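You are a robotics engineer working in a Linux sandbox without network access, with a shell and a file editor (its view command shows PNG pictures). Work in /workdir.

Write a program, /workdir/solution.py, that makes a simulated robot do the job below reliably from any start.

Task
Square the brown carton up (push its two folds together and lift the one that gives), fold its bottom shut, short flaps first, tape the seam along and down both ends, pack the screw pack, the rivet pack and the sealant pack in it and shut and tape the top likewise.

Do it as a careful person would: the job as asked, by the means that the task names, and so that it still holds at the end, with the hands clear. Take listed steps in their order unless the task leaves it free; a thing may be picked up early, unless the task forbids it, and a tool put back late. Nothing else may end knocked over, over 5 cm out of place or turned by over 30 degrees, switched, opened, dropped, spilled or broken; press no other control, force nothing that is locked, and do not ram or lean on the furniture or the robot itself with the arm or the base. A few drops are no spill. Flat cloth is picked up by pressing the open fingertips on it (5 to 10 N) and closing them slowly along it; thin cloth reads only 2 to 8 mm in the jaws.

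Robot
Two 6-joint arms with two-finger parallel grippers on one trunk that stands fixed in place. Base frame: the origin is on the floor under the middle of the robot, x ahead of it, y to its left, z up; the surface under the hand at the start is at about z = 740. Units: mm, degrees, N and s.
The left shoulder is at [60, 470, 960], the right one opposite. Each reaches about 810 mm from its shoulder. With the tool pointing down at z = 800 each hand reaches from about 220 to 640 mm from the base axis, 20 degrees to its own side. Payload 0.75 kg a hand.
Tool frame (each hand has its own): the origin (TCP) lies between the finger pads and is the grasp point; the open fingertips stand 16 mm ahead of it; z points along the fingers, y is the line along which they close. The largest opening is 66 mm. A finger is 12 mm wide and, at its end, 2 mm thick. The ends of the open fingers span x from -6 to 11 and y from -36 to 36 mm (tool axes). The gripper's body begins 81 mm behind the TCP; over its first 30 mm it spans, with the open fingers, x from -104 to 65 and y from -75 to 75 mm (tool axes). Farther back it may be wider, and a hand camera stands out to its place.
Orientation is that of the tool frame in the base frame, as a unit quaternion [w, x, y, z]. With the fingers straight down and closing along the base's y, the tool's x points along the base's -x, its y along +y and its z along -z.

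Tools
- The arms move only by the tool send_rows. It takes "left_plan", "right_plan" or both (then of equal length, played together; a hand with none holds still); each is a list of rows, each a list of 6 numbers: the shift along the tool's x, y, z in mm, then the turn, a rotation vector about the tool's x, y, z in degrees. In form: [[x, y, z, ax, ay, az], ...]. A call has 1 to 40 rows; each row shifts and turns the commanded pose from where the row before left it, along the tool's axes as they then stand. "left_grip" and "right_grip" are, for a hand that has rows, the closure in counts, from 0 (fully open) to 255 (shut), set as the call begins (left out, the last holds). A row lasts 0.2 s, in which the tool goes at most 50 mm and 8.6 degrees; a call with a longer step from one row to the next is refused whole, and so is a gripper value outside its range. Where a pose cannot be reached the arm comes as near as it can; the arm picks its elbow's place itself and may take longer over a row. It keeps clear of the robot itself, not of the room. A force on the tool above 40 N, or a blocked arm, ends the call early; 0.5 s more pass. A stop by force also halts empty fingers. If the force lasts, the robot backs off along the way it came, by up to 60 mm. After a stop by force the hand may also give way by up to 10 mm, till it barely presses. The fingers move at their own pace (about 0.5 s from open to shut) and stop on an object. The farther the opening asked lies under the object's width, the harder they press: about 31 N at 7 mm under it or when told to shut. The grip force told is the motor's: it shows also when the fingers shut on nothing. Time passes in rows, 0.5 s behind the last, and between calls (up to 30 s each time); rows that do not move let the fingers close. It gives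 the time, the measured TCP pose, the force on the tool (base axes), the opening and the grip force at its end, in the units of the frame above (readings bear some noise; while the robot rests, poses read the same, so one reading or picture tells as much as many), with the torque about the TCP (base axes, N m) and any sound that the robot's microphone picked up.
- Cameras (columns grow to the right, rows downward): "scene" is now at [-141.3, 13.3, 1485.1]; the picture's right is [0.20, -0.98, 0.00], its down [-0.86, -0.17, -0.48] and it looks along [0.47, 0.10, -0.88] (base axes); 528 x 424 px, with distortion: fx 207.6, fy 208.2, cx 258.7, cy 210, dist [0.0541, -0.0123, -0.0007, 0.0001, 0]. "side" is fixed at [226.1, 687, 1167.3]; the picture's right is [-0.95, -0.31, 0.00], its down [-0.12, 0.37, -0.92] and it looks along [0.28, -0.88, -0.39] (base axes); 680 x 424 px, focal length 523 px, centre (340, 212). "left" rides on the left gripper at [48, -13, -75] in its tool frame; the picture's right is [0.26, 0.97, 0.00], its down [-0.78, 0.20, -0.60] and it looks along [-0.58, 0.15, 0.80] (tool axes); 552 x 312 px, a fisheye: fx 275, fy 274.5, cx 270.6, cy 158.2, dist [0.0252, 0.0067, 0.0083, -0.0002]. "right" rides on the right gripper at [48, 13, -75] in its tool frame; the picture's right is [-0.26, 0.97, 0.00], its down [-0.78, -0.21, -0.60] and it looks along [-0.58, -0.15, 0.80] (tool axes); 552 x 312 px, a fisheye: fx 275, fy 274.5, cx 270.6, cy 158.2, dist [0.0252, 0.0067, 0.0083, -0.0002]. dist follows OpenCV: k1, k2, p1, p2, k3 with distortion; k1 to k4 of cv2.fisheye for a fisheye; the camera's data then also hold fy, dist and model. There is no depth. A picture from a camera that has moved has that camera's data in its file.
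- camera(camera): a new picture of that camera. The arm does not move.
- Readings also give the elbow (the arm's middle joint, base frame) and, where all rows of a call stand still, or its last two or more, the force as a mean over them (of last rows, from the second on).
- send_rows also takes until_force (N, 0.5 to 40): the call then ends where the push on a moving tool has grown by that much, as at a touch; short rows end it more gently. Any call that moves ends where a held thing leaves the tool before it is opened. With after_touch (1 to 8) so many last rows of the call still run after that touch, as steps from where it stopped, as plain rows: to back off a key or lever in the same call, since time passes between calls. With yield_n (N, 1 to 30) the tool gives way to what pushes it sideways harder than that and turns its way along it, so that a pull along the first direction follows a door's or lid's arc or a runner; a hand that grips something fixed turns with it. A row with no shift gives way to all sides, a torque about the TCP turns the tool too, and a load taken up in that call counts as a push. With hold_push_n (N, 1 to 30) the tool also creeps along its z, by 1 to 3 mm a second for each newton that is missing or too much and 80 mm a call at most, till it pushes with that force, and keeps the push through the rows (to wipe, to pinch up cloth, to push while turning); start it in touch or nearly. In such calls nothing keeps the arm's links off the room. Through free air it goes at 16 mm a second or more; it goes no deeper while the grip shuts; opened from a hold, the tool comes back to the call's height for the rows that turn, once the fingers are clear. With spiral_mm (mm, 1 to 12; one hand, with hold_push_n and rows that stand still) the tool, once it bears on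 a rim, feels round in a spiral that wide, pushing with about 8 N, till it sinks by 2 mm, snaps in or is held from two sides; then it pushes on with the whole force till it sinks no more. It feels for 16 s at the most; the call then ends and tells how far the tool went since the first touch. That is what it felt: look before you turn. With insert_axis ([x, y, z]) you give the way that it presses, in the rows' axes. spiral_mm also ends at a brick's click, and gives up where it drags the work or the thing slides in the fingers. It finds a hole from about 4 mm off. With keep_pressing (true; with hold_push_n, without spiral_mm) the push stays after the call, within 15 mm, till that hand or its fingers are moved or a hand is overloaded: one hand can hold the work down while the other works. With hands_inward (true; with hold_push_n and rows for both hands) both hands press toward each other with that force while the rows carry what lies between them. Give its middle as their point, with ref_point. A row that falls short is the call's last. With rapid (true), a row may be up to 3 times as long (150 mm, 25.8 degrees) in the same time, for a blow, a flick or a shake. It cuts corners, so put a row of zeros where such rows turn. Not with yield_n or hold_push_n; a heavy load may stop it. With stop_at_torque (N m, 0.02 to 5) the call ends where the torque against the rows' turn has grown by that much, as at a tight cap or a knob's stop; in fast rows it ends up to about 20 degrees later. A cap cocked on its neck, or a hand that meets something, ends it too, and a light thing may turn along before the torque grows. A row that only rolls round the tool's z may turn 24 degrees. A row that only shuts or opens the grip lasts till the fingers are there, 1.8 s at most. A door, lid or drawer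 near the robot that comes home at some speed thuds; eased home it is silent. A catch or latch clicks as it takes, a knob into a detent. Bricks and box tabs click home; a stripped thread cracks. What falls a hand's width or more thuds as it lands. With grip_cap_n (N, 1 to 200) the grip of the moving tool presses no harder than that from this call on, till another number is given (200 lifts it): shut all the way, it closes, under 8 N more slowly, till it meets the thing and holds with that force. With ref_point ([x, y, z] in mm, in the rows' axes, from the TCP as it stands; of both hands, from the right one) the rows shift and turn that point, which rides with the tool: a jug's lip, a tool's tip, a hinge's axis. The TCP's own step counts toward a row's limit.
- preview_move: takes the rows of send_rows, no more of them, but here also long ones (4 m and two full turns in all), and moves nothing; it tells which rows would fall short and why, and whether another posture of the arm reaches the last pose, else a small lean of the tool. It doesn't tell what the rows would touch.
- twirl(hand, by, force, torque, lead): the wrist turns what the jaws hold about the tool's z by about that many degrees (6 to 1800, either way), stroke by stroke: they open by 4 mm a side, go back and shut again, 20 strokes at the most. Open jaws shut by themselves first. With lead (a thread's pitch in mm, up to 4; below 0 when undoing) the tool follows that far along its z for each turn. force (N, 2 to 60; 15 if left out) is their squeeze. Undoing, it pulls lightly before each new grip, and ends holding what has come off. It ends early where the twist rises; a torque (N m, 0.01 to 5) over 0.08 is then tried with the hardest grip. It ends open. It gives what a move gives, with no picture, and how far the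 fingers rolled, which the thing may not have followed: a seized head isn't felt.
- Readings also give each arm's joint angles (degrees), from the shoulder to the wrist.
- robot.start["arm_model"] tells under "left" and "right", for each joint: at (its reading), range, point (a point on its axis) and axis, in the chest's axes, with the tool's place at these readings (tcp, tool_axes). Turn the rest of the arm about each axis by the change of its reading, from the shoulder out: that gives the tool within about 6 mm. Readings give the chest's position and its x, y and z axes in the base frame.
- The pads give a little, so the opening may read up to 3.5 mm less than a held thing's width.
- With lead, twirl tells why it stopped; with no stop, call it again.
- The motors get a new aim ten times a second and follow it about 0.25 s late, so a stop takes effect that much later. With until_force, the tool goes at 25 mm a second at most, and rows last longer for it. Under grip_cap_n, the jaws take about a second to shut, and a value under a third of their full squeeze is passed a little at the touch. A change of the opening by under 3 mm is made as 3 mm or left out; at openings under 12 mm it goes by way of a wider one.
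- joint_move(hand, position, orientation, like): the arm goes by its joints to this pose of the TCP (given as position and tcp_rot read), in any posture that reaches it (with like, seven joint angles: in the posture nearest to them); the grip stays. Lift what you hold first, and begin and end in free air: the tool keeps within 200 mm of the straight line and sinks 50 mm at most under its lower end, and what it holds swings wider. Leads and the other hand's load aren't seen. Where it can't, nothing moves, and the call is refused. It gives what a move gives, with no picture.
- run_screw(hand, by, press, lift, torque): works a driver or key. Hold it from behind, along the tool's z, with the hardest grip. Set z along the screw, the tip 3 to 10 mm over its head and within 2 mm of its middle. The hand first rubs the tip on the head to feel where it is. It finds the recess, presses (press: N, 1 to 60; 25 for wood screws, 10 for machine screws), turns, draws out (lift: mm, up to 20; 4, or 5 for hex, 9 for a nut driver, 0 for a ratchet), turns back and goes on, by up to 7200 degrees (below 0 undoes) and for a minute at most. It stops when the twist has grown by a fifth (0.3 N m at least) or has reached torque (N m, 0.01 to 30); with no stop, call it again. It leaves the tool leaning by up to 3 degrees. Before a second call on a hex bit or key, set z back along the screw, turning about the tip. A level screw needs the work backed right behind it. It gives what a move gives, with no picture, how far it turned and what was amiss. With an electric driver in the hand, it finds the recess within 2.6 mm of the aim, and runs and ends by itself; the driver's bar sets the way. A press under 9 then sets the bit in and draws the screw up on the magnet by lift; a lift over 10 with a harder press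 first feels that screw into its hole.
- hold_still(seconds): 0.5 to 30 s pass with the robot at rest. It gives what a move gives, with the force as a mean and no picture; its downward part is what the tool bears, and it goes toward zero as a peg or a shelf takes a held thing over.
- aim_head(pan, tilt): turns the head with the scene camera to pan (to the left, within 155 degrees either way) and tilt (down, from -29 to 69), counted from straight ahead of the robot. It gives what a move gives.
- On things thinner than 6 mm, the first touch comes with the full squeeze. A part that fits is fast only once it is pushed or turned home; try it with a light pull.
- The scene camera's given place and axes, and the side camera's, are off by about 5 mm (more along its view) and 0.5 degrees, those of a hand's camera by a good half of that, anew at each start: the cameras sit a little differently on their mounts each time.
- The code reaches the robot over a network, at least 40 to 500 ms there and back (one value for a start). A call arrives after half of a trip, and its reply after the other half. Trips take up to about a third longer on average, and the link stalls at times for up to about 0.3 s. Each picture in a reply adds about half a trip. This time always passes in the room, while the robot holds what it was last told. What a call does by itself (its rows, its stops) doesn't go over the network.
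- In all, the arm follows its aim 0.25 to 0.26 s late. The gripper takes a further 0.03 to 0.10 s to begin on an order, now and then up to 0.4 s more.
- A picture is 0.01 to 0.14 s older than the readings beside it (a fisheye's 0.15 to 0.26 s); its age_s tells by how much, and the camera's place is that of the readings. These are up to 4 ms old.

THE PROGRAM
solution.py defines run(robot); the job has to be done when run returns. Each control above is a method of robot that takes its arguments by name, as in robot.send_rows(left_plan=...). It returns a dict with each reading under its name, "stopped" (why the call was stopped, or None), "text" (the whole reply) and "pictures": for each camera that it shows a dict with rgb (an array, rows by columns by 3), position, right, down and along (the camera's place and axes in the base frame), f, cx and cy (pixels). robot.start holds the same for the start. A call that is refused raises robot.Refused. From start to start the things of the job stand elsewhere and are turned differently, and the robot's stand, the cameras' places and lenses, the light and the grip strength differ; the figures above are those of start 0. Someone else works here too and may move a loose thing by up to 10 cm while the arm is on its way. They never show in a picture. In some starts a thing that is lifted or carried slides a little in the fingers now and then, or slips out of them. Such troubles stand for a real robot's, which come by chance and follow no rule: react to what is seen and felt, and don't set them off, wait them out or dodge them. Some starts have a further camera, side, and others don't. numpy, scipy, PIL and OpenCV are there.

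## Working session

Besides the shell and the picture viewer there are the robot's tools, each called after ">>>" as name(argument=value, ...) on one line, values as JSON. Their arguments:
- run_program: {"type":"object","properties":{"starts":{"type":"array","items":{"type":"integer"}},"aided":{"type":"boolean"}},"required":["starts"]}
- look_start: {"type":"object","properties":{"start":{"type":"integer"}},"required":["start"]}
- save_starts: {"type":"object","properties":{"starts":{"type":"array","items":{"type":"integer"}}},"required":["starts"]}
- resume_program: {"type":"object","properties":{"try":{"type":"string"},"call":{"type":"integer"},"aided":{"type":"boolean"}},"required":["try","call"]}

Start 0 reads:
clock: 0.0
left_position: [326.5, 134.8, 1028.8]
left_tcp_rot: [-0.007, 0.001, 1.0, 0.008]
left_contact_force: [0.4, 0.6, -0.1]
left_torque: [0.04, 0.03, -0.03]
left_gripper_width: 65.9
left_grasp_force: 0.1
left_joint angles: [51.5, 14.5, 0.0, 76.9, 0.1, 89.9, 51.3]
left_elbow: [142.9, 365.8, 1236.0]
right_position: [363.6, -204.7, 1003.6]
right_tcp_rot: [-0.008, -0.003, 1.0, -0.007]
right_contact_force: [0.2, -1.2, -0.4]
right_torque: [0.02, 0.04, -0.01]
right_gripper_width: 65.9
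right_grasp_force: 0.0
right_joint angles: [41.2, 9.9, 0.0, 88.1, 0.0, 83.2, 40.8]
right_elbow: [142.9, -396.9, 1244.9]
chest position: [-0.0, 0.1, 960.0]
chest axes: [[1.0, 0.0, 0.0], [0.0, 1.0, 0.0], [0.0, 0.0, 1.0]]
head pan, tilt: [11.5, 61.2]
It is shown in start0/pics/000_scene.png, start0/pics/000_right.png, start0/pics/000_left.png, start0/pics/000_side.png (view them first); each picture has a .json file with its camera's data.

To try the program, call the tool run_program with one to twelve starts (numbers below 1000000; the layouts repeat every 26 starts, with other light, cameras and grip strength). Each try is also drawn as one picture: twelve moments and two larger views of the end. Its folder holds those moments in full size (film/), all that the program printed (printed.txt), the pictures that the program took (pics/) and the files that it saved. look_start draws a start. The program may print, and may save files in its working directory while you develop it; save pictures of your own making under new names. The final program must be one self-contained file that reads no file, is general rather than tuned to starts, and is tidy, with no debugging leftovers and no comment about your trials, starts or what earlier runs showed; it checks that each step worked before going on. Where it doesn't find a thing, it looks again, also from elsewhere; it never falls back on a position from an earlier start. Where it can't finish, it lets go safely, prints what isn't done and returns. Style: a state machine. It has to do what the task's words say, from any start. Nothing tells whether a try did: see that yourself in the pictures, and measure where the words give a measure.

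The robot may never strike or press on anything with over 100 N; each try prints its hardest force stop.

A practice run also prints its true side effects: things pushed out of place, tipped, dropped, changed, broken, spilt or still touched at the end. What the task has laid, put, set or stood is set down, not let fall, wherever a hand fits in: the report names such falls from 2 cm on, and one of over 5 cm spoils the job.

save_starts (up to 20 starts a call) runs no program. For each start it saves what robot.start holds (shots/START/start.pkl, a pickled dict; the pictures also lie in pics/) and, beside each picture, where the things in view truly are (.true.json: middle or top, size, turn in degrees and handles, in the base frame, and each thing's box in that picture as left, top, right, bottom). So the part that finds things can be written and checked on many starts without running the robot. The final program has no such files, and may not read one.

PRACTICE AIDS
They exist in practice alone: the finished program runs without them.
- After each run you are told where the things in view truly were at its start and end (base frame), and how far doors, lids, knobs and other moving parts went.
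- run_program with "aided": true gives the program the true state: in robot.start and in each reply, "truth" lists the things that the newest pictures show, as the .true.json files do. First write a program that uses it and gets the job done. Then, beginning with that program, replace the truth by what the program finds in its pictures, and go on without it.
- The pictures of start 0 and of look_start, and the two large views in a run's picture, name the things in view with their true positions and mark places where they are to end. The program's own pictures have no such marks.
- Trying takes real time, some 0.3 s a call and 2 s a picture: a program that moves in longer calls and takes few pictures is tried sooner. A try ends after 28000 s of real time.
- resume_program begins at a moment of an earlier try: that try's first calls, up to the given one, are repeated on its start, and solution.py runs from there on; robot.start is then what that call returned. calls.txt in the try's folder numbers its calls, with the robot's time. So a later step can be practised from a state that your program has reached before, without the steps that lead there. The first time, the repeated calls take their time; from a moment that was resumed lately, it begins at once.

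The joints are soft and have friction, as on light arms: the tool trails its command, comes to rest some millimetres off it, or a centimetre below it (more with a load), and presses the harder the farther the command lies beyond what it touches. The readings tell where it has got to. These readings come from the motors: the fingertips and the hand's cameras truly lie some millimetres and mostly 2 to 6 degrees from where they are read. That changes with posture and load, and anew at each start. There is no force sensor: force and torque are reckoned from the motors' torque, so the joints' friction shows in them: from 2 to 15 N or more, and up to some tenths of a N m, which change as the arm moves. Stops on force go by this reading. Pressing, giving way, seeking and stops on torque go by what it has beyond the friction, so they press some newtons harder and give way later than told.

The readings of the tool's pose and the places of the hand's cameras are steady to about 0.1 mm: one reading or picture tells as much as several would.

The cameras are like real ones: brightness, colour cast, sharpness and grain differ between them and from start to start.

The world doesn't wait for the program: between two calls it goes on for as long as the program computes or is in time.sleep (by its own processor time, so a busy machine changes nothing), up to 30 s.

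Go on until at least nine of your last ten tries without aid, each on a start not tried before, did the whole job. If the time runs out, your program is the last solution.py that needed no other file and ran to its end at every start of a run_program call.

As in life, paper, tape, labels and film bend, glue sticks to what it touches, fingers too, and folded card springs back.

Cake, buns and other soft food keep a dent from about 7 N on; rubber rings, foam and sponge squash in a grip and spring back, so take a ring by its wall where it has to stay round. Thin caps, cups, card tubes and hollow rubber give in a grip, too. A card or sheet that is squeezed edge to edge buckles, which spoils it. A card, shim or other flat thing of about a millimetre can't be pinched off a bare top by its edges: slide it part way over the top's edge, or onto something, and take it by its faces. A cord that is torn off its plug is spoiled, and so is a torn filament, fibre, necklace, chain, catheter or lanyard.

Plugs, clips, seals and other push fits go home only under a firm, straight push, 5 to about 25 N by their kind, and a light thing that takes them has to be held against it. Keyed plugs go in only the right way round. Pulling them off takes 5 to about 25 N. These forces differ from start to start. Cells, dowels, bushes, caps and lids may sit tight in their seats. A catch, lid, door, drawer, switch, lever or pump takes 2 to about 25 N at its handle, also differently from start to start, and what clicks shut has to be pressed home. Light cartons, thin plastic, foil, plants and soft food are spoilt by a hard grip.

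```bash
cd /workdir; ls -laR . | head -60; cat start0/pics/*.json; nproc; free -g
```

```text
.:
total 16
drwxr-xr-x  4 agent agent 4096 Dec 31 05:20 .
drwxr-xr-x 22 root  root  4096 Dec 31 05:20 ..
drwxr-xr-x  2 agent agent 4096 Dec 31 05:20 pics
drwxr-xr-x  3 agent agent 4096 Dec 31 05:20 start0

./pics:
total 8
drwxr-xr-x 2 agent agent 4096 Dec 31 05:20 .
drwxr-xr-x 4 agent agent 4096 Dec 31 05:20 ..

./start0:
total 12
drwxr-xr-x 3 agent agent 4096 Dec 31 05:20 .
drwxr-xr-x 4 agent agent 4096 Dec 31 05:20 ..
drwxr-xr-x 2 agent agent 4096 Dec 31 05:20 pics

./start0/pics:
total 1332
drwxr-xr-x 2 agent agent   4096 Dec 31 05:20 .
drwxr-xr-x 3 agent agent   4096 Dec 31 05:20 ..
-rw-r--r-- 1 agent agent    272 Jan  1  1970 000_left.json
-rw-r--r-- 1 agent agent 280344 Jan  1  1970 000_left.png
-rw-r--r-- 1 agent agent    275 Jan  1  1970 000_right.json
-rw-r--r-- 1 agent agent 252336 Jan  1  1970 000_right.png
-rw-r--r-- 1 agent agent    275 Jan  1  1970 000_scene.json
-rw-r--r-- 1 agent agent 302117 Jan  1  1970 000_scene.png
-rw-r--r-- 1 agent agent    197 Jan  1  1970 000_side.json
-rw-r--r-- 1 agent agent 496467 Jan  1  1970 000_side.png
{"position": [279.5, 120.7, 1103.4], "right": [-0.2556, 0.9666, 0.0193], "down": [0.7835, 0.1954, 0.5898], "along": [0.5663, 0.1659, -0.8073], "f": 275.0, "cx": 270.6, "cy": 158.2, "fy": 274.5, "dist": [0.0252, 0.0067, 0.0083, -0.0002], "model": "fisheye", "age_s": 0.231}{"position": [315.9, -190.6, 1078.6], "right": [0.2488, 0.9684, -0.0171], "down": [0.7857, -0.1914, 0.5883], "along": [0.5663, -0.1598, -0.8085], "f": 275.0, "cx": 270.6, "cy": 158.2, "fy": 274.5, "dist": [0.0252, 0.0067, 0.0083, -0.0002], "model": "fisheye", "age_s": 0.252}{"position": [-141.3, 13.3, 1485.1], "right": [0.1987, -0.9801, 0.0], "down": [-0.8586, -0.1741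, -0.4821], "along": [0.4725, 0.0958, -0.8761], "f": 207.6, "cx": 258.7, "cy": 210.0, "fy": 208.2, "dist": [0.0541, -0.0123, -0.0007, 0.0001, 0], "model": "radial", "age_s": 0.032}{"position": [226.1, 687.0, 1167.3], "right": [-0.9511, -0.3088, 0.0], "down": [-0.1196, 0.3685, -0.9219], "along": [0.2847, -0.8769, -0.3874], "f": 523.4, "cx": 340.0, "cy": 212.0, "age_s": 0.121}2
               total        used        free      shared  buff/cache   available
Mem:               3           0           3           0           0           3
Swap:              0           0           0
```

View /workdir/start0/pics/000_scene.png

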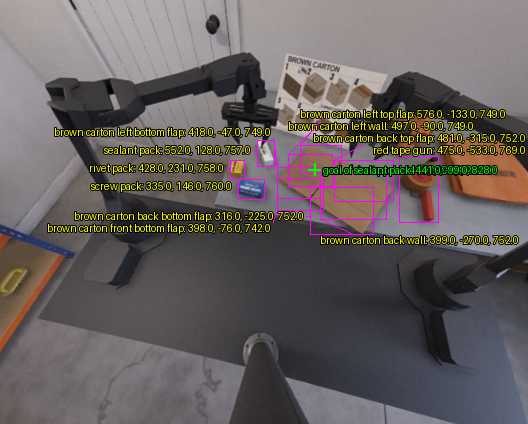

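View /workdir/start0/pics/000_side.png

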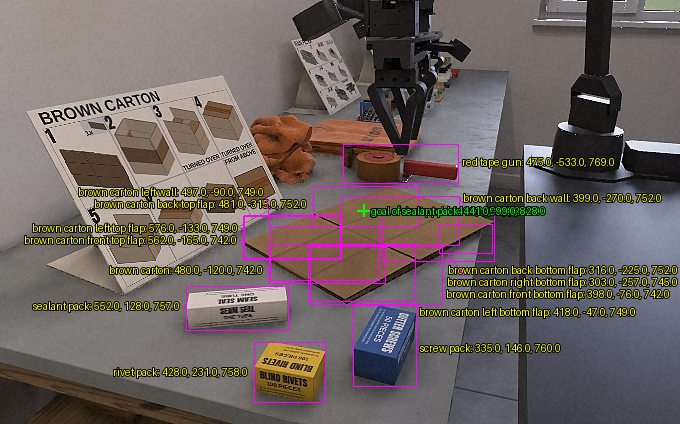

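View /workdir/start0/pics/000_left.png

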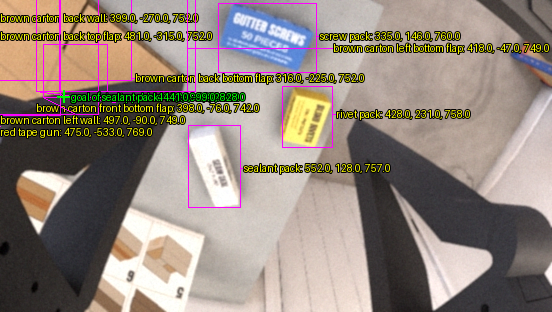

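View /workdir/start0/pics/000_right.png

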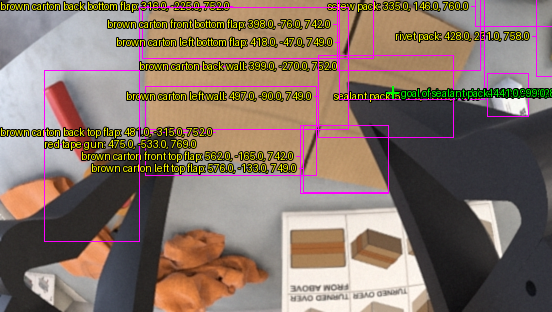

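>>> save_starts(starts=[0,1,2,3,4,5,6,7,8,9,10,11,12])

```text
shots/0: start.pkl, pics/000_scene.true.json, pics/000_right.true.json, pics/000_left.true.json, pics/000_side.true.json
shots/1: start.pkl, pics/000_scene.true.json, pics/000_right.true.json, pics/000_left.true.json, pics/000_side.true.json
shots/2: start.pkl, pics/000_scene.true.json, pics/000_right.true.json, pics/000_left.true.json, pics/000_side.true.json
shots/3: start.pkl, pics/000_scene.true.json, pics/000_right.true.json, pics/000_left.true.json, pics/000_side.true.json
shots/4: start.pkl, pics/000_scene.true.json, pics/000_right.true.json, pics/000_left.true.json, pics/000_side.true.json
shots/5: start.pkl, pics/000_scene.true.json, pics/000_right.true.json, pics/000_left.true.json, pics/000_side.true.json
shots/6: start.pkl, pics/000_scene.true.json, pics/000_right.true.json, pics/000_left.true.json, pics/000_side.true.json
shots/7: start.pkl, pics/000_scene.true.json, pics/000_right.true.json, pics/000_left.true.json, pics/000_side.true.json
shots/8: start.pkl, pics/000_scene.true.json, pics/000_right.true.json, pics/000_left.true.json, pics/000_side.true.json
shots/9: start.pkl, pics/000_scene.true.json, pics/000_right.true.json, pics/000_left.true.json, pics/000_side.true.json
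shots/10: start.pkl, pics/000_scene.true.json, pics/000_right.true.json, pics/000_left.true.json, pics/000_side.true.json
shots/11: start.pkl, pics/000_scene.true.json, pics/000_right.true.json, pics/000_left.true.json, pics/000_side.true.json
shots/12: start.pkl, pics/000_scene.true.json, pics/000_right.true.json, pics/000_left.true.json, pics/000_side.true.json
```

>>> save_starts(starts=[13,14,15,16,17,18,19,20,21,22,23,24,25])

```text
shots/13: start.pkl, pics/000_scene.true.json, pics/000_right.true.json, pics/000_left.true.json, pics/000_side.true.json
shots/14: start.pkl, pics/000_scene.true.json, pics/000_right.true.json, pics/000_left.true.json, pics/000_side.true.json
shots/15: start.pkl, pics/000_scene.true.json, pics/000_right.true.json, pics/000_left.true.json, pics/000_side.true.json
shots/16: start.pkl, pics/000_scene.true.json, pics/000_right.true.json, pics/000_left.true.json, pics/000_side.true.json
shots/17: start.pkl, pics/000_scene.true.json, pics/000_right.true.json, pics/000_left.true.json, pics/000_side.true.json
shots/18: start.pkl, pics/000_scene.true.json, pics/000_right.true.json, pics/000_left.true.json, pics/000_side.true.json
shots/19: start.pkl, pics/000_scene.true.json, pics/000_right.true.json, pics/000_left.true.json, pics/000_side.true.json
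shots/20: start.pkl, pics/000_scene.true.json, pics/000_right.true.json, pics/000_left.true.json, pics/000_side.true.json
shots/21: start.pkl, pics/000_scene.true.json, pics/000_right.true.json, pics/000_left.true.json, pics/000_side.true.json
shots/22: start.pkl, pics/000_scene.true.json, pics/000_right.true.json, pics/000_left.true.json, pics/000_side.true.json
shots/23: start.pkl, pics/000_scene.true.json, pics/000_right.true.json, pics/000_left.true.json, pics/000_side.true.json
shots/24: start.pkl, pics/000_scene.true.json, pics/000_right.true.json, pics/000_left.true.json, pics/000_side.true.json
shots/25: start.pkl, pics/000_scene.true.json, pics/000_right.true.json, pics/000_left.true.json, pics/000_side.true.json
```

```bash
cd /workdir; ls -R shots/0; cat shots/0/pics/000_scene.true.json; echo; cat shots/0/pics/000_side.true.json; python3 -c "
import pickle
d=pickle.load(open('shots/0/start.pkl','rb'))
for k,v in d.items():
    if k!='pictures': print(k,':',v)
for k,v in d['pictures'].items(): print(k,{a:(b if a!='rgb' else b.shape) for a,b in v.items()})
"; python3 -V; pip list 2>/dev/null
```

```text
shots/0:
pics
start.pkl

shots/0/pics:
000_left.json
000_left.png
000_left.true.json
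000_right.json
000_right.png
000_right.true.json
000_scene.json
000_scene.png
000_scene.true.json
000_side.json
000_side.png
000_side.true.json
{"time_s": 0.0, "things": [{"name": "brown carton", "centre": [480.0, -120.0, 742.0], "size": [240.0, 101.0, 4.0], "yaw": -119.0, "tilt": 0, "foot_top_z": [740.0, 743.0]}, {"name": "screw pack", "centre": [335.0, 146.0, 760.0], "size": [52.0, 100.0, 40.0], "yaw": -3.0, "tilt": 0, "foot_top_z": [740.0, 780.0], "box": [238, 179, 264, 199]}, {"name": "brown carton inside", "top": [441.0, -99.0, 828.0], "size": [228.0, 158.0], "yaw": -119.0}, {"name": "rivet pack", "centre": [428.0, 231.0, 758.0], "size": [48.0, 70.0, 36.0], "yaw": -87.0, "tilt": 0, "foot_top_z": [740.0, 776.0], "box": [230, 160, 244, 179]}, {"name": "sealant pack", "centre": [552.0, 128.0, 757.0], "size": [40.0, 135.0, 34.0], "yaw": -63.0, "tilt": 0, "foot_top_z": [740.0, 774.0], "box": [257, 140, 274, 166]}, {"name": "brown carton back bottom flap", "centre": [316.0, -225.0, 752.0], "handles": [[267.0, -242.0, 752.0]], "moves": "turns", "axis": [-0.48, -0.88, 0.0], "pivot": [354.0, -245.0, 752.0], "now": 0.0, "shut_open": [90.0, 0.0], "box": [310, 187, 373, 234]}, {"name": "brown carton back wall", "centre": [399.0, -270.0, 752.0], "moves": "turns", "axis": [-0.88, 0.48, 0.0], "pivot": [341.0, -375.0, 750.0], "now": 178.0, "shut_open": [90.0, 0.0], "box": [320, 172, 386, 219]}, {"name": "brown carton right bottom flap", "centre": [303.0, -257.0, 745.0], "handles": [[285.0, -217.0, 744.0]], "moves": "turns", "axis": [0.48, 0.88, -0.03], "pivot": [341.0, -278.0, 745.0], "now": -0.0, "shut_open": [90.0, 0.0]}, {"name": "brown carton front bottom flap", "centre": [398.0, -76.0, 742.0], "handles": [[386.0, -25.0, 742.0]], "moves": "turns", "axis": [0.48, 0.88, 0.0], "pivot":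 [436.0, -96.0, 742.0], "now": 0.0, "shut_open": [90.0, 0.0], "box": [277, 179, 323, 210]}, {"name": "brown carton back top flap", "centre": [481.0, -315.0, 752.0], "handles": [[512.0, -331.0, 752.0]], "moves": "turns", "axis": [0.48, 0.88, 0.0], "pivot": [443.0, -294.0, 752.0], "now": 0.0, "shut_open": [90.0, 0.0], "box": [334, 160, 393, 201]}, {"name": "brown carton left bottom flap", "centre": [418.0, -47.0, 749.0], "handles": [[374.0, -54.0, 750.0]], "moves": "turns", "axis": [-0.48, -0.88, 0.03], "pivot": [456.0, -67.0, 749.0], "now": 0.0, "shut_open": [90.0, 0.0], "box": [277, 167, 320, 198]}, {"name": "brown carton left wall", "centre": [497.0, -90.0, 749.0], "moves": "turns", "axis": [-0.88, 0.48, 0.0], "pivot": [456.0, -164.0, 750.0], "now": 2.0, "shut_open": [90.0, 0.0], "box": [288, 154, 332, 186]}, {"name": "brown carton front top flap", "centre": [562.0, -165.0, 742.0], "handles": [[593.0, -182.0, 742.0]], "moves": "turns", "axis": [-0.48, -0.88, 0.0], "pivot": [524.0, -145.0, 742.0], "now": 0.0, "shut_open": [90.0, 0.0]}, {"name": "brown carton left top flap", "centre": [576.0, -133.0, 749.0], "handles": [[606.0, -149.0, 749.0]], "moves": "turns", "axis": [0.48, 0.88, -0.03], "pivot": [538.0, -112.0, 749.0], "now": 0.0, "shut_open": [90.0, 0.0], "box": [300, 145, 341, 172]}, {"name": "red tape gun", "centre": [475.0, -533.0, 769.0], "size": [307.0, 125.0, 58.0], "yaw": -4.0, "tilt": 0, "foot_top_z": [740.0, 798.0], "handles": [[380.0, -544.0, 769.0]], "box": [399, 156, 438, 222]}]}
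{"time_s": 0.0, "things": [{"name": "brown carton", "centre": [480.0, -120.0, 742.0], "size": [240.0, 101.0, 4.0], "yaw": -119.0, "tilt": 0, "foot_top_z": [740.0, 743.0], "box": [269, 245, 385, 283]}, {"name": "screw pack", "centre": [335.0, 146.0, 760.0], "size": [52.0, 100.0, 40.0], "yaw": -3.0, "tilt": 0, "foot_top_z": [740.0, 780.0], "box": [353, 305, 416, 386]}, {"name": "brown carton inside", "top": [441.0, -99.0, 828.0], "size": [228.0, 158.0], "yaw": -119.0}, {"name": "rivet pack", "centre": [428.0, 231.0, 758.0], "size": [48.0, 70.0, 36.0], "yaw": -87.0, "tilt": 0, "foot_top_z": [740.0, 776.0], "box": [254, 342, 325, 402]}, {"name": "sealant pack", "centre": [552.0, 128.0, 757.0], "size": [40.0, 135.0, 34.0], "yaw": -63.0, "tilt": 0, "foot_top_z": [740.0, 774.0], "box": [186, 286, 288, 330]}, {"name": "brown carton back bottom flap", "centre": [316.0, -225.0, 752.0], "handles": [[267.0, -242.0, 752.0]], "moves": "turns", "axis": [-0.48, -0.88, 0.0], "pivot": [354.0, -245.0, 752.0], "now": 0.0, "shut_open": [90.0, 0.0], "box": [382, 209, 494, 261]}, {"name": "brown carton back wall", "centre": [399.0, -270.0, 752.0], "moves": "turns", "axis": [-0.88, 0.48, 0.0], "pivot": [341.0, -375.0, 750.0], "now": 178.0, "shut_open": [90.0, 0.0], "box": [341, 196, 459, 245]}, {"name": "brown carton right bottom flap", "centre": [303.0, -257.0, 745.0], "handles": [[285.0, -217.0, 744.0]], "moves": "turns", "axis": [0.48, 0.88, -0.03], "pivot": [341.0, -278.0, 745.0], "now": -0.0, "shut_open": [90.0, 0.0], "box": [439, 224, 492, 253]}, {"name": "brown carton front bottom flap", "centre": [398.0, -76.0, 742.0], "handles": [[386.0, -25.0, 742.0]], "moves": "turns", "axis": [0.48, 0.88, 0.0], "pivot": [436.0, -96.0, 742.0], "now": 0.0, "shut_open": [90.0, 0.0], "box": [310, 246, 442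, 304]}, {"name": "brown carton back top flap", "centre": [481.0, -315.0, 752.0], "handles": [[512.0, -331.0, 752.0]], "moves": "turns", "axis": [0.48, 0.88, 0.0], "pivot": [443.0, -294.0, 752.0], "now": 0.0, "shut_open": [90.0, 0.0], "box": [313, 186, 418, 227]}, {"name": "brown carton left bottom flap", "centre": [418.0, -47.0, 749.0], "handles": [[374.0, -54.0, 750.0]], "moves": "turns", "axis": [-0.48, -0.88, 0.03], "pivot": [456.0, -67.0, 749.0], "now": 0.0, "shut_open": [90.0, 0.0], "box": [308, 244, 415, 301]}, {"name": "brown carton left wall", "centre": [497.0, -90.0, 749.0], "moves": "turns", "axis": [-0.88, 0.48, 0.0], "pivot": [456.0, -164.0, 750.0], "now": 2.0, "shut_open": [90.0, 0.0], "box": [270, 227, 379, 280]}, {"name": "brown carton front top flap", "centre": [562.0, -165.0, 742.0], "handles": [[593.0, -182.0, 742.0]], "moves": "turns", "axis": [-0.48, -0.88, 0.0], "pivot": [524.0, -145.0, 742.0], "now": 0.0, "shut_open": [90.0, 0.0], "box": [243, 216, 340, 259]}, {"name": "brown carton left top flap", "centre": [576.0, -133.0, 749.0], "handles": [[606.0, -149.0, 749.0]], "moves": "turns", "axis": [0.48, 0.88, -0.03], "pivot": [538.0, -112.0, 749.0], "now": 0.0, "shut_open": [90.0, 0.0], "box": [244, 215, 341, 258]}, {"name": "red tape gun", "centre": [475.0, -533.0, 769.0], "size": [307.0, 125.0, 58.0], "yaw": -4.0, "tilt": 0, "foot_top_z": [740.0, 798.0], "handles": [[380.0, -544.0, 769.0]], "box": [343, 144, 458, 183]}]}stopped : None
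text : clock: 0.0
left_position: [326.5, 134.8, 1028.8]
left_tcp_rot: [-0.007, 0.001, 1.0, 0.008]
left_contact_force: [0.4, 0.6, -0.1]
left_torque: [0.04, 0.03, -0.03]
left_gripper_width: 65.9
left_grasp_force: 0.1
left_joint angles: [51.5, 14.5, 0.0, 76.9, 0.1, 89.9, 51.3]
left_elbow: [142.9, 365.8, 1236.0]
right_position: [363.6, -204.7, 1003.6]
right_tcp_rot: [-0.008, -0.003, 1.0, -0.007]
right_contact_force: [0.2, -1.2, -0.4]
right_torque: [0.02, 0.04, -0.01]
right_gripper_width: 65.9
right_grasp_force: 0.0
right_joint angles: [41.2, 9.9, 0.0, 88.1, 0.0, 83.2, 40.8]
right_elbow: [142.9, -396.9, 1244.9]
chest position: [-0.0, 0.1, 960.0]
chest axes: [[1.0, 0.0, 0.0], [0.0, 1.0, 0.0], [0.0, 0.0, 1.0]]
head pan, tilt: [11.5, 61.2]
clock : 0.0
left_position : [326.5, 134.8, 1028.8]
left_tcp_rot : [-0.007, 0.001, 1.0, 0.008]
left_contact_force : [0.4, 0.6, -0.1]
left_torque : [0.04, 0.03, -0.03]
left_gripper_width : 65.9
left_grasp_force : 0.1
left_joint angles : [51.5, 14.5, 0.0, 76.9, 0.1, 89.9, 51.3]
left_elbow : [142.9, 365.8, 1236.0]
right_position : [363.6, -204.7, 1003.6]
right_tcp_rot : [-0.008, -0.003, 1.0, -0.007]
right_contact_force : [0.2, -1.2, -0.4]
right_torque : [0.02, 0.04, -0.01]
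right_gripper_width : 65.9
right_grasp_force : 0.0
right_joint angles : [41.2, 9.9, 0.0, 88.1, 0.0, 83.2, 40.8]
right_elbow : [142.9, -396.9, 1244.9]
chest position : [-0.0, 0.1, 960.0]
chest axes : [[1.0, 0.0, 0.0], [0.0, 1.0, 0.0], [0.0, 0.0, 1.0]]
head pan, tilt : [11.5, 61.2]
arm_model : {'left': {'at': [51.49, 14.46, 0.01, 76.95, 0.09, 89.86, 51.3], 'range': [[-175.0, 175.0], [-104.0, 70.0], [0.0, 0.0], [2.0, 178.0], [-175.0, 175.0], [-105.0, 126.0], [-175.0, 175.0]], 'point': [[60.0, 470.0, -48.1], [60.0, 470.0, 0.0], [60.0, 470.0, 0.0], [142.6, 366.3, 275.6], [267.0, 209.8, 270.7], [329.3, 131.6, 268.3], [327.7, 133.3, 163.5]], 'axis': [[0.0, 0.0, -1.0], [0.7825, 0.6227, 0.0], [0.0, 0.0, 0.0], [0.7825, 0.6227, 0.0], [-0.6225, 0.7822, 0.0246], [0.7825, 0.6227, -0.0016], [0.015, -0.0163, 0.9998]], 'slides': [False, False, False, False, False, False, False], 'tcp': [326.4, 134.8, 68.6], 'tool_axes': [[-0.9999, 0.0024, 0.0143], [0.0026, 0.9999, 0.0163], [-0.0142, 0.0163, -0.9998]]}, 'right': {'at': [41.18, 9.94, 0.01, 88.1, 0.0, 83.2, 40.84], 'range': [[-175.0, 175.0], [-104.0, 70.0], [0.0, 0.0], [2.0, 178.0], [-175.0, 175.0], [-105.0, 126.0], [-175.0, 175.0]], 'point': [[60.0, -470.0, -48.0], [60.0, -470.0, 0.0], [60.0, -470.0, 0.0], [143.1, -397.3, 285.2], [292.2, -266.9, 257.3], [366.7, -201.7, 243.3], [365.0, -203.2, 138.6]], 'axis': [[0.0, 0.0, 1.0], [-0.6584, 0.7527, 0.0], [0.0, 0.0, 0.0], [-0.6584, 0.7527, 0.0], [0.7453, 0.6519, -0.1398], [-0.6584, 0.7527, -0.0001], [-0.0162, -0.0143, -0.9998]], 'slides': [False, False, False, False, False, False, False], 'tcp': [363.5, -204.6, 43.6], 'tool_axes': [[-0.9999, -0.0049, 0.0155], [-0.0052, 0.9999, -0.0142], [-0.0155, -0.0143, -0.9998]]}}
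scene {'position': array([-141.3,   13.3, 1485.1]), 'right': array([ 0.1987, -0.9801,  0.    ]), 'down': array([-0.8586, -0.1741, -0.4821]), 'along': array([ 0.4725,  0.0958, -0.8761]), 'f': 207.6, 'cx': 258.7, 'cy': 210.0, 'fy': 208.2, 'dist': array([ 0.0541, -0.0123, -0.0007,  0.0001,  0.    ]), 'model': 'radial', 'age_s': 0.032, 'rgb': (424, 528, 3)}
right {'position': array([ 315.9, -190.6, 1078.6]), 'right': array([ 0.2488,  0.9684, -0.0171]), 'down': array([ 0.7857, -0.1914,  0.5883]), 'along': array([ 0.5663, -0.1598, -0.8085]), 'f': 275.0, 'cx': 270.6, 'cy': 158.2, 'fy': 274.5, 'dist': array([ 0.0252,  0.0067,  0.0083, -0.0002]), 'model': 'fisheye', 'age_s': 0.252, 'rgb': (312, 552, 3)}
left {'position': array([ 279.5,  120.7, 1103.4]), 'right': array([-0.2556,  0.9666,  0.0193]), 'down': array([0.7835, 0.1954, 0.5898]), 'along': array([ 0.5663,  0.1659, -0.8073]), 'f': 275.0, 'cx': 270.6, 'cy': 158.2, 'fy': 274.5, 'dist': array([ 0.0252,  0.0067,  0.0083, -0.0002]), 'model': 'fisheye', 'age_s': 0.231, 'rgb': (312, 552, 3)}
side {'position': array([ 226.1,  687. , 1167.3]), 'right': array([-0.9511, -0.3088,  0.    ]), 'down': array([-0.1196,  0.3685, -0.9219]), 'along': array([ 0.2847, -0.8769, -0.3874]), 'f': 523.4, 'cx': 340.0, 'cy': 212.0, 'age_s': 0.121, 'rgb': (424, 680, 3)}
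Python 3.13.15
```

```bash
cd /workdir; mkdir -p v; cat > summ.py <<'E'
import json,glob,pickle,numpy as np
for s in range(26):
    T={}
    for f in sorted(glob.glob(f'shots/{s}/pics/*.true.json')):
        for t in json.load(open(f))['things']: T[t['name']]=t
    d=pickle.load(open(f'shots/{s}/start.pkl','rb'))
    print('==',s,list(d['pictures']),d['left_position'],d['right_position'],d['head pan, tilt'],d['chest position'],d['arm_model']['left']['point'][1],d['arm_model']['right']['point'][1])
    for n,t in T.items():
        if 'flap' in n or 'wall' in n: continue
        print('   ',n,t.get('centre',t.get('top')),t['size'],t['yaw'],t.get('foot_top_z'),t.get('handles',''))
    for n in ['brown carton back wall','brown carton left wall']:
        if n in T: print('   ',n,T[n]['centre'],T[n]['pivot'],T[n]['now'])
E
python3 summ.py; python3 -c "
import importlib
for m in 'numpy scipy PIL cv2 mujoco matplotlib skimage sklearn torch numba'.split():
    try: print(m, importlib.import_module(m).__version__)
    except Exception as e: print(m,'no')
"; which gcc g++ cc
```

```text
== 0 ['scene', 'right', 'left', 'side'] [326.5, 134.8, 1028.8] [363.6, -204.7, 1003.6] [11.5, 61.2] [-0.0, 0.1, 960.0] [60.0, 470.0, 0.0] [60.0, -470.0, 0.0]
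    brown carton [480.0, -120.0, 742.0] [240.0, 101.0, 4.0] -119.0 [740.0, 743.0] 
    screw pack [335.0, 146.0, 760.0] [52.0, 100.0, 40.0] -3.0 [740.0, 780.0] 
    brown carton inside [441.0, -99.0, 828.0] [228.0, 158.0] -119.0 None 
    rivet pack [428.0, 231.0, 758.0] [48.0, 70.0, 36.0] -87.0 [740.0, 776.0] 
    sealant pack [552.0, 128.0, 757.0] [40.0, 135.0, 34.0] -63.0 [740.0, 774.0] 
    red tape gun [475.0, -533.0, 769.0] [307.0, 125.0, 58.0] -4.0 [740.0, 798.0] [[380.0, -544.0, 769.0]]
    brown carton back wall [399.0, -270.0, 752.0] [341.0, -375.0, 750.0] 178.0
    brown carton left wall [497.0, -90.0, 749.0] [456.0, -164.0, 750.0] 2.0
== 1 ['scene', 'right', 'left', 'side'] [324.6, 140.5, 1016.2] [321.0, -147.9, 1005.2] [-11.6, 47.5] [0.1, -0.1, 960.1] [60.0, 470.0, 0.0] [60.0, -470.0, 0.0]
    brown carton [392.0, -99.0, 742.0] [240.0, 101.0, 4.0] -58.0 [740.0, 743.0] 
    screw pack [377.0, 96.0, 760.0] [52.0, 100.0, 40.0] -120.0 [740.0, 780.0] 
    brown carton inside [354.0, -122.0, 828.0] [228.0, 158.0] -58.0 None 
    rivet pack [428.0, 209.0, 758.0] [48.0, 70.0, 36.0] -78.0 [740.0, 776.0] 
    sealant pack [591.0, 114.0, 757.0] [40.0, 135.0, 34.0] -32.0 [740.0, 774.0] 
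    brown carton back wall [482.0, -243.0, 752.0] [545.0, -345.0, 750.0] 178.0
    brown carton left wall [374.0, -69.0, 749.0] [418.0, -141.0, 750.0] 2.0
== 2 ['scene', 'right', 'left', 'side'] [270.2, 105.6, 1072.9] [316.0, -159.2, 1060.2] [-13.2, 50.0] [0.1, 0.1, 960.1] [60.0, 470.0, 0.0] [60.0, -470.0, 0.0]
    brown carton [519.0, -160.0, 742.0] [240.0, 101.0, 4.0] -111.0 [740.0, 743.0] 
    screw pack [329.0, 69.0, 760.0] [52.0, 100.0, 40.0] 140.0 [740.0, 780.0] 
    brown carton inside [478.0, -145.0, 828.0] [228.0, 158.0] -111.0 None 
    rivet pack [476.0, 123.0, 758.0] [48.0, 70.0, 36.0] -118.0 [740.0, 776.0] 
    sealant pack [469.0, 36.0, 757.0] [40.0, 135.0, 34.0] -80.0 [740.0, 774.0] 
    brown carton back wall [460.0, -319.0, 752.0] [418.0, -432.0, 750.0] 178.0
    brown carton left wall [532.0, -127.0, 749.0] [502.0, -207.0, 750.0] 2.0
== 3 ['scene', 'right', 'left', 'side'] [316.2, 159.9, 1058.6] [324.3, -138.9, 992.0] [-6.2, 41.0] [0.1, 0.0, 960.1] [60.0, 470.0, 0.0] [60.0, -470.0, 0.0]
    brown carton [489.0, -132.0, 742.0] [240.0, 101.0, 4.0] -120.0 [740.0, 743.0] 
    screw pack [387.0, 134.0, 760.0] [52.0, 100.0, 40.0] -93.0 [740.0, 780.0] 
    brown carton inside [450.0, -110.0, 828.0] [228.0, 158.0] -120.0 None 
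    rivet pack [421.0, 228.0, 758.0] [48.0, 70.0, 36.0] -92.0 [740.0, 776.0] 
    sealant pack [520.0, 119.0, 757.0] [40.0, 135.0, 34.0] 143.0 [740.0, 774.0] 
    brown carton back wall [405.0, -280.0, 752.0] [345.0, -384.0, 750.0] 178.0
    brown carton left wall [507.0, -102.0, 749.0] [464.0, -176.0, 750.0] 2.0
== 4 ['scene', 'right', 'left', 'side'] [311.2, 169.0, 1059.9] [277.1, -80.8, 1045.1] [-3.5, 58.0] [0.0, -0.1, 959.9] [60.0, 470.0, 0.0] [60.0, -470.0, 0.0]
    screw pack [347.0, 114.0, 760.0] [52.0, 100.0, 40.0] 108.0 [740.0, 780.0] 
    brown carton inside [420.0, -64.0, 828.0] [228.0, 158.0] -105.0 None 
    rivet pack [449.0, 223.0, 758.0] [48.0, 70.0, 36.0] -109.0 [740.0, 776.0] 
    sealant pack [495.0, 122.0, 757.0] [40.0, 135.0, 34.0] -85.0 [740.0, 774.0] 
    brown carton back wall [419.0, -240.0, 752.0] [387.0, -355.0, 750.0] 178.0
    brown carton left wall [472.0, -42.0, 749.0] [450.0, -124.0, 750.0] 2.0
== 5 ['scene', 'right', 'left', 'side'] [341.6, 90.2, 1025.7] [462.2, -340.7, 1010.3] [-5.8, 61.2] [0.1, 0.0, 959.9] [60.0, 470.0, 0.0] [60.0, -470.0, 0.0]
    brown carton [507.0, -209.0, 742.0] [240.0, 101.0, 4.0] -95.0 [740.0, 743.0] 
    screw pack [311.0, 74.0, 760.0] [52.0, 100.0, 40.0] 59.0 [740.0, 780.0] 
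    brown carton inside [462.0, -205.0, 828.0] [228.0, 158.0] -95.0 None 
    rivet pack [382.0, 188.0, 758.0] [48.0, 70.0, 36.0] -88.0 [740.0, 776.0] 
    sealant pack [483.0, 64.0, 757.0] [40.0, 135.0, 34.0] -86.0 [740.0, 774.0] 
    red tape gun [459.0, -568.0, 769.0] [307.0, 125.0, 58.0] 3.0 [740.0, 798.0] [[367.0, -590.0, 769.0]]
numpy 2.3.5
scipy 1.16.1
PIL 12.3.0
cv2 4.12.0
mujoco 3.10.0
matplotlib no
skimage no
sklearn no
torch no
numba noTraceback (most recent call last):
  File "/workdir/summ.py", line 10, in <module>
    print('   ',n,t.get('centre',t.get('top')),t['size'],t['yaw'],t.get('foot_top_z'),t.get('handles',''))
                                               ~^^^^^^^^
KeyError: 'size'
which: no gcc in (/usr/local/sbin:/usr/local/bin:/usr/sbin:/usr/bin:/sbin:/bin)
which: no g++ in (/usr/local/sbin:/usr/local/bin:/usr/sbin:/usr/bin:/sbin:/bin)
which: no cc in (/usr/local/sbin:/usr/local/bin:/usr/sbin:/usr/bin:/sbin:/bin)
```

```bash
cd /workdir; mkdir -p v; python3 -c "
import pickle,cv2,numpy as np
d=pickle.load(open('shots/0/start.pkl','rb'))
im=d['pictures']['side']['rgb'][:,:,::-1]
cv2.imwrite('v/a.png',cv2.resize(im,None,fx=2.4,fy=2.4,interpolation=cv2.INTER_CUBIC))
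ims=[pickle.load(open(f'shots/{s}/start.pkl','rb'))['pictures']['scene']['rgb'][:,:,::-1] for s in range(12)]
print([i.shape for i in ims])
cv2.imwrite('v/b.png',np.vstack([np.hstack([i[:300] for i in ims[k:k+3]]) for k in range(0,12,3)]))
"
```

```text
[(424, 528, 3), (424, 528, 3), (424, 528, 3), (424, 528, 3), (424, 528, 3), (424, 528, 3), (424, 528, 3), (424, 528, 3), (424, 528, 3), (424, 528, 3), (424, 528, 3), (424, 528, 3)]
```

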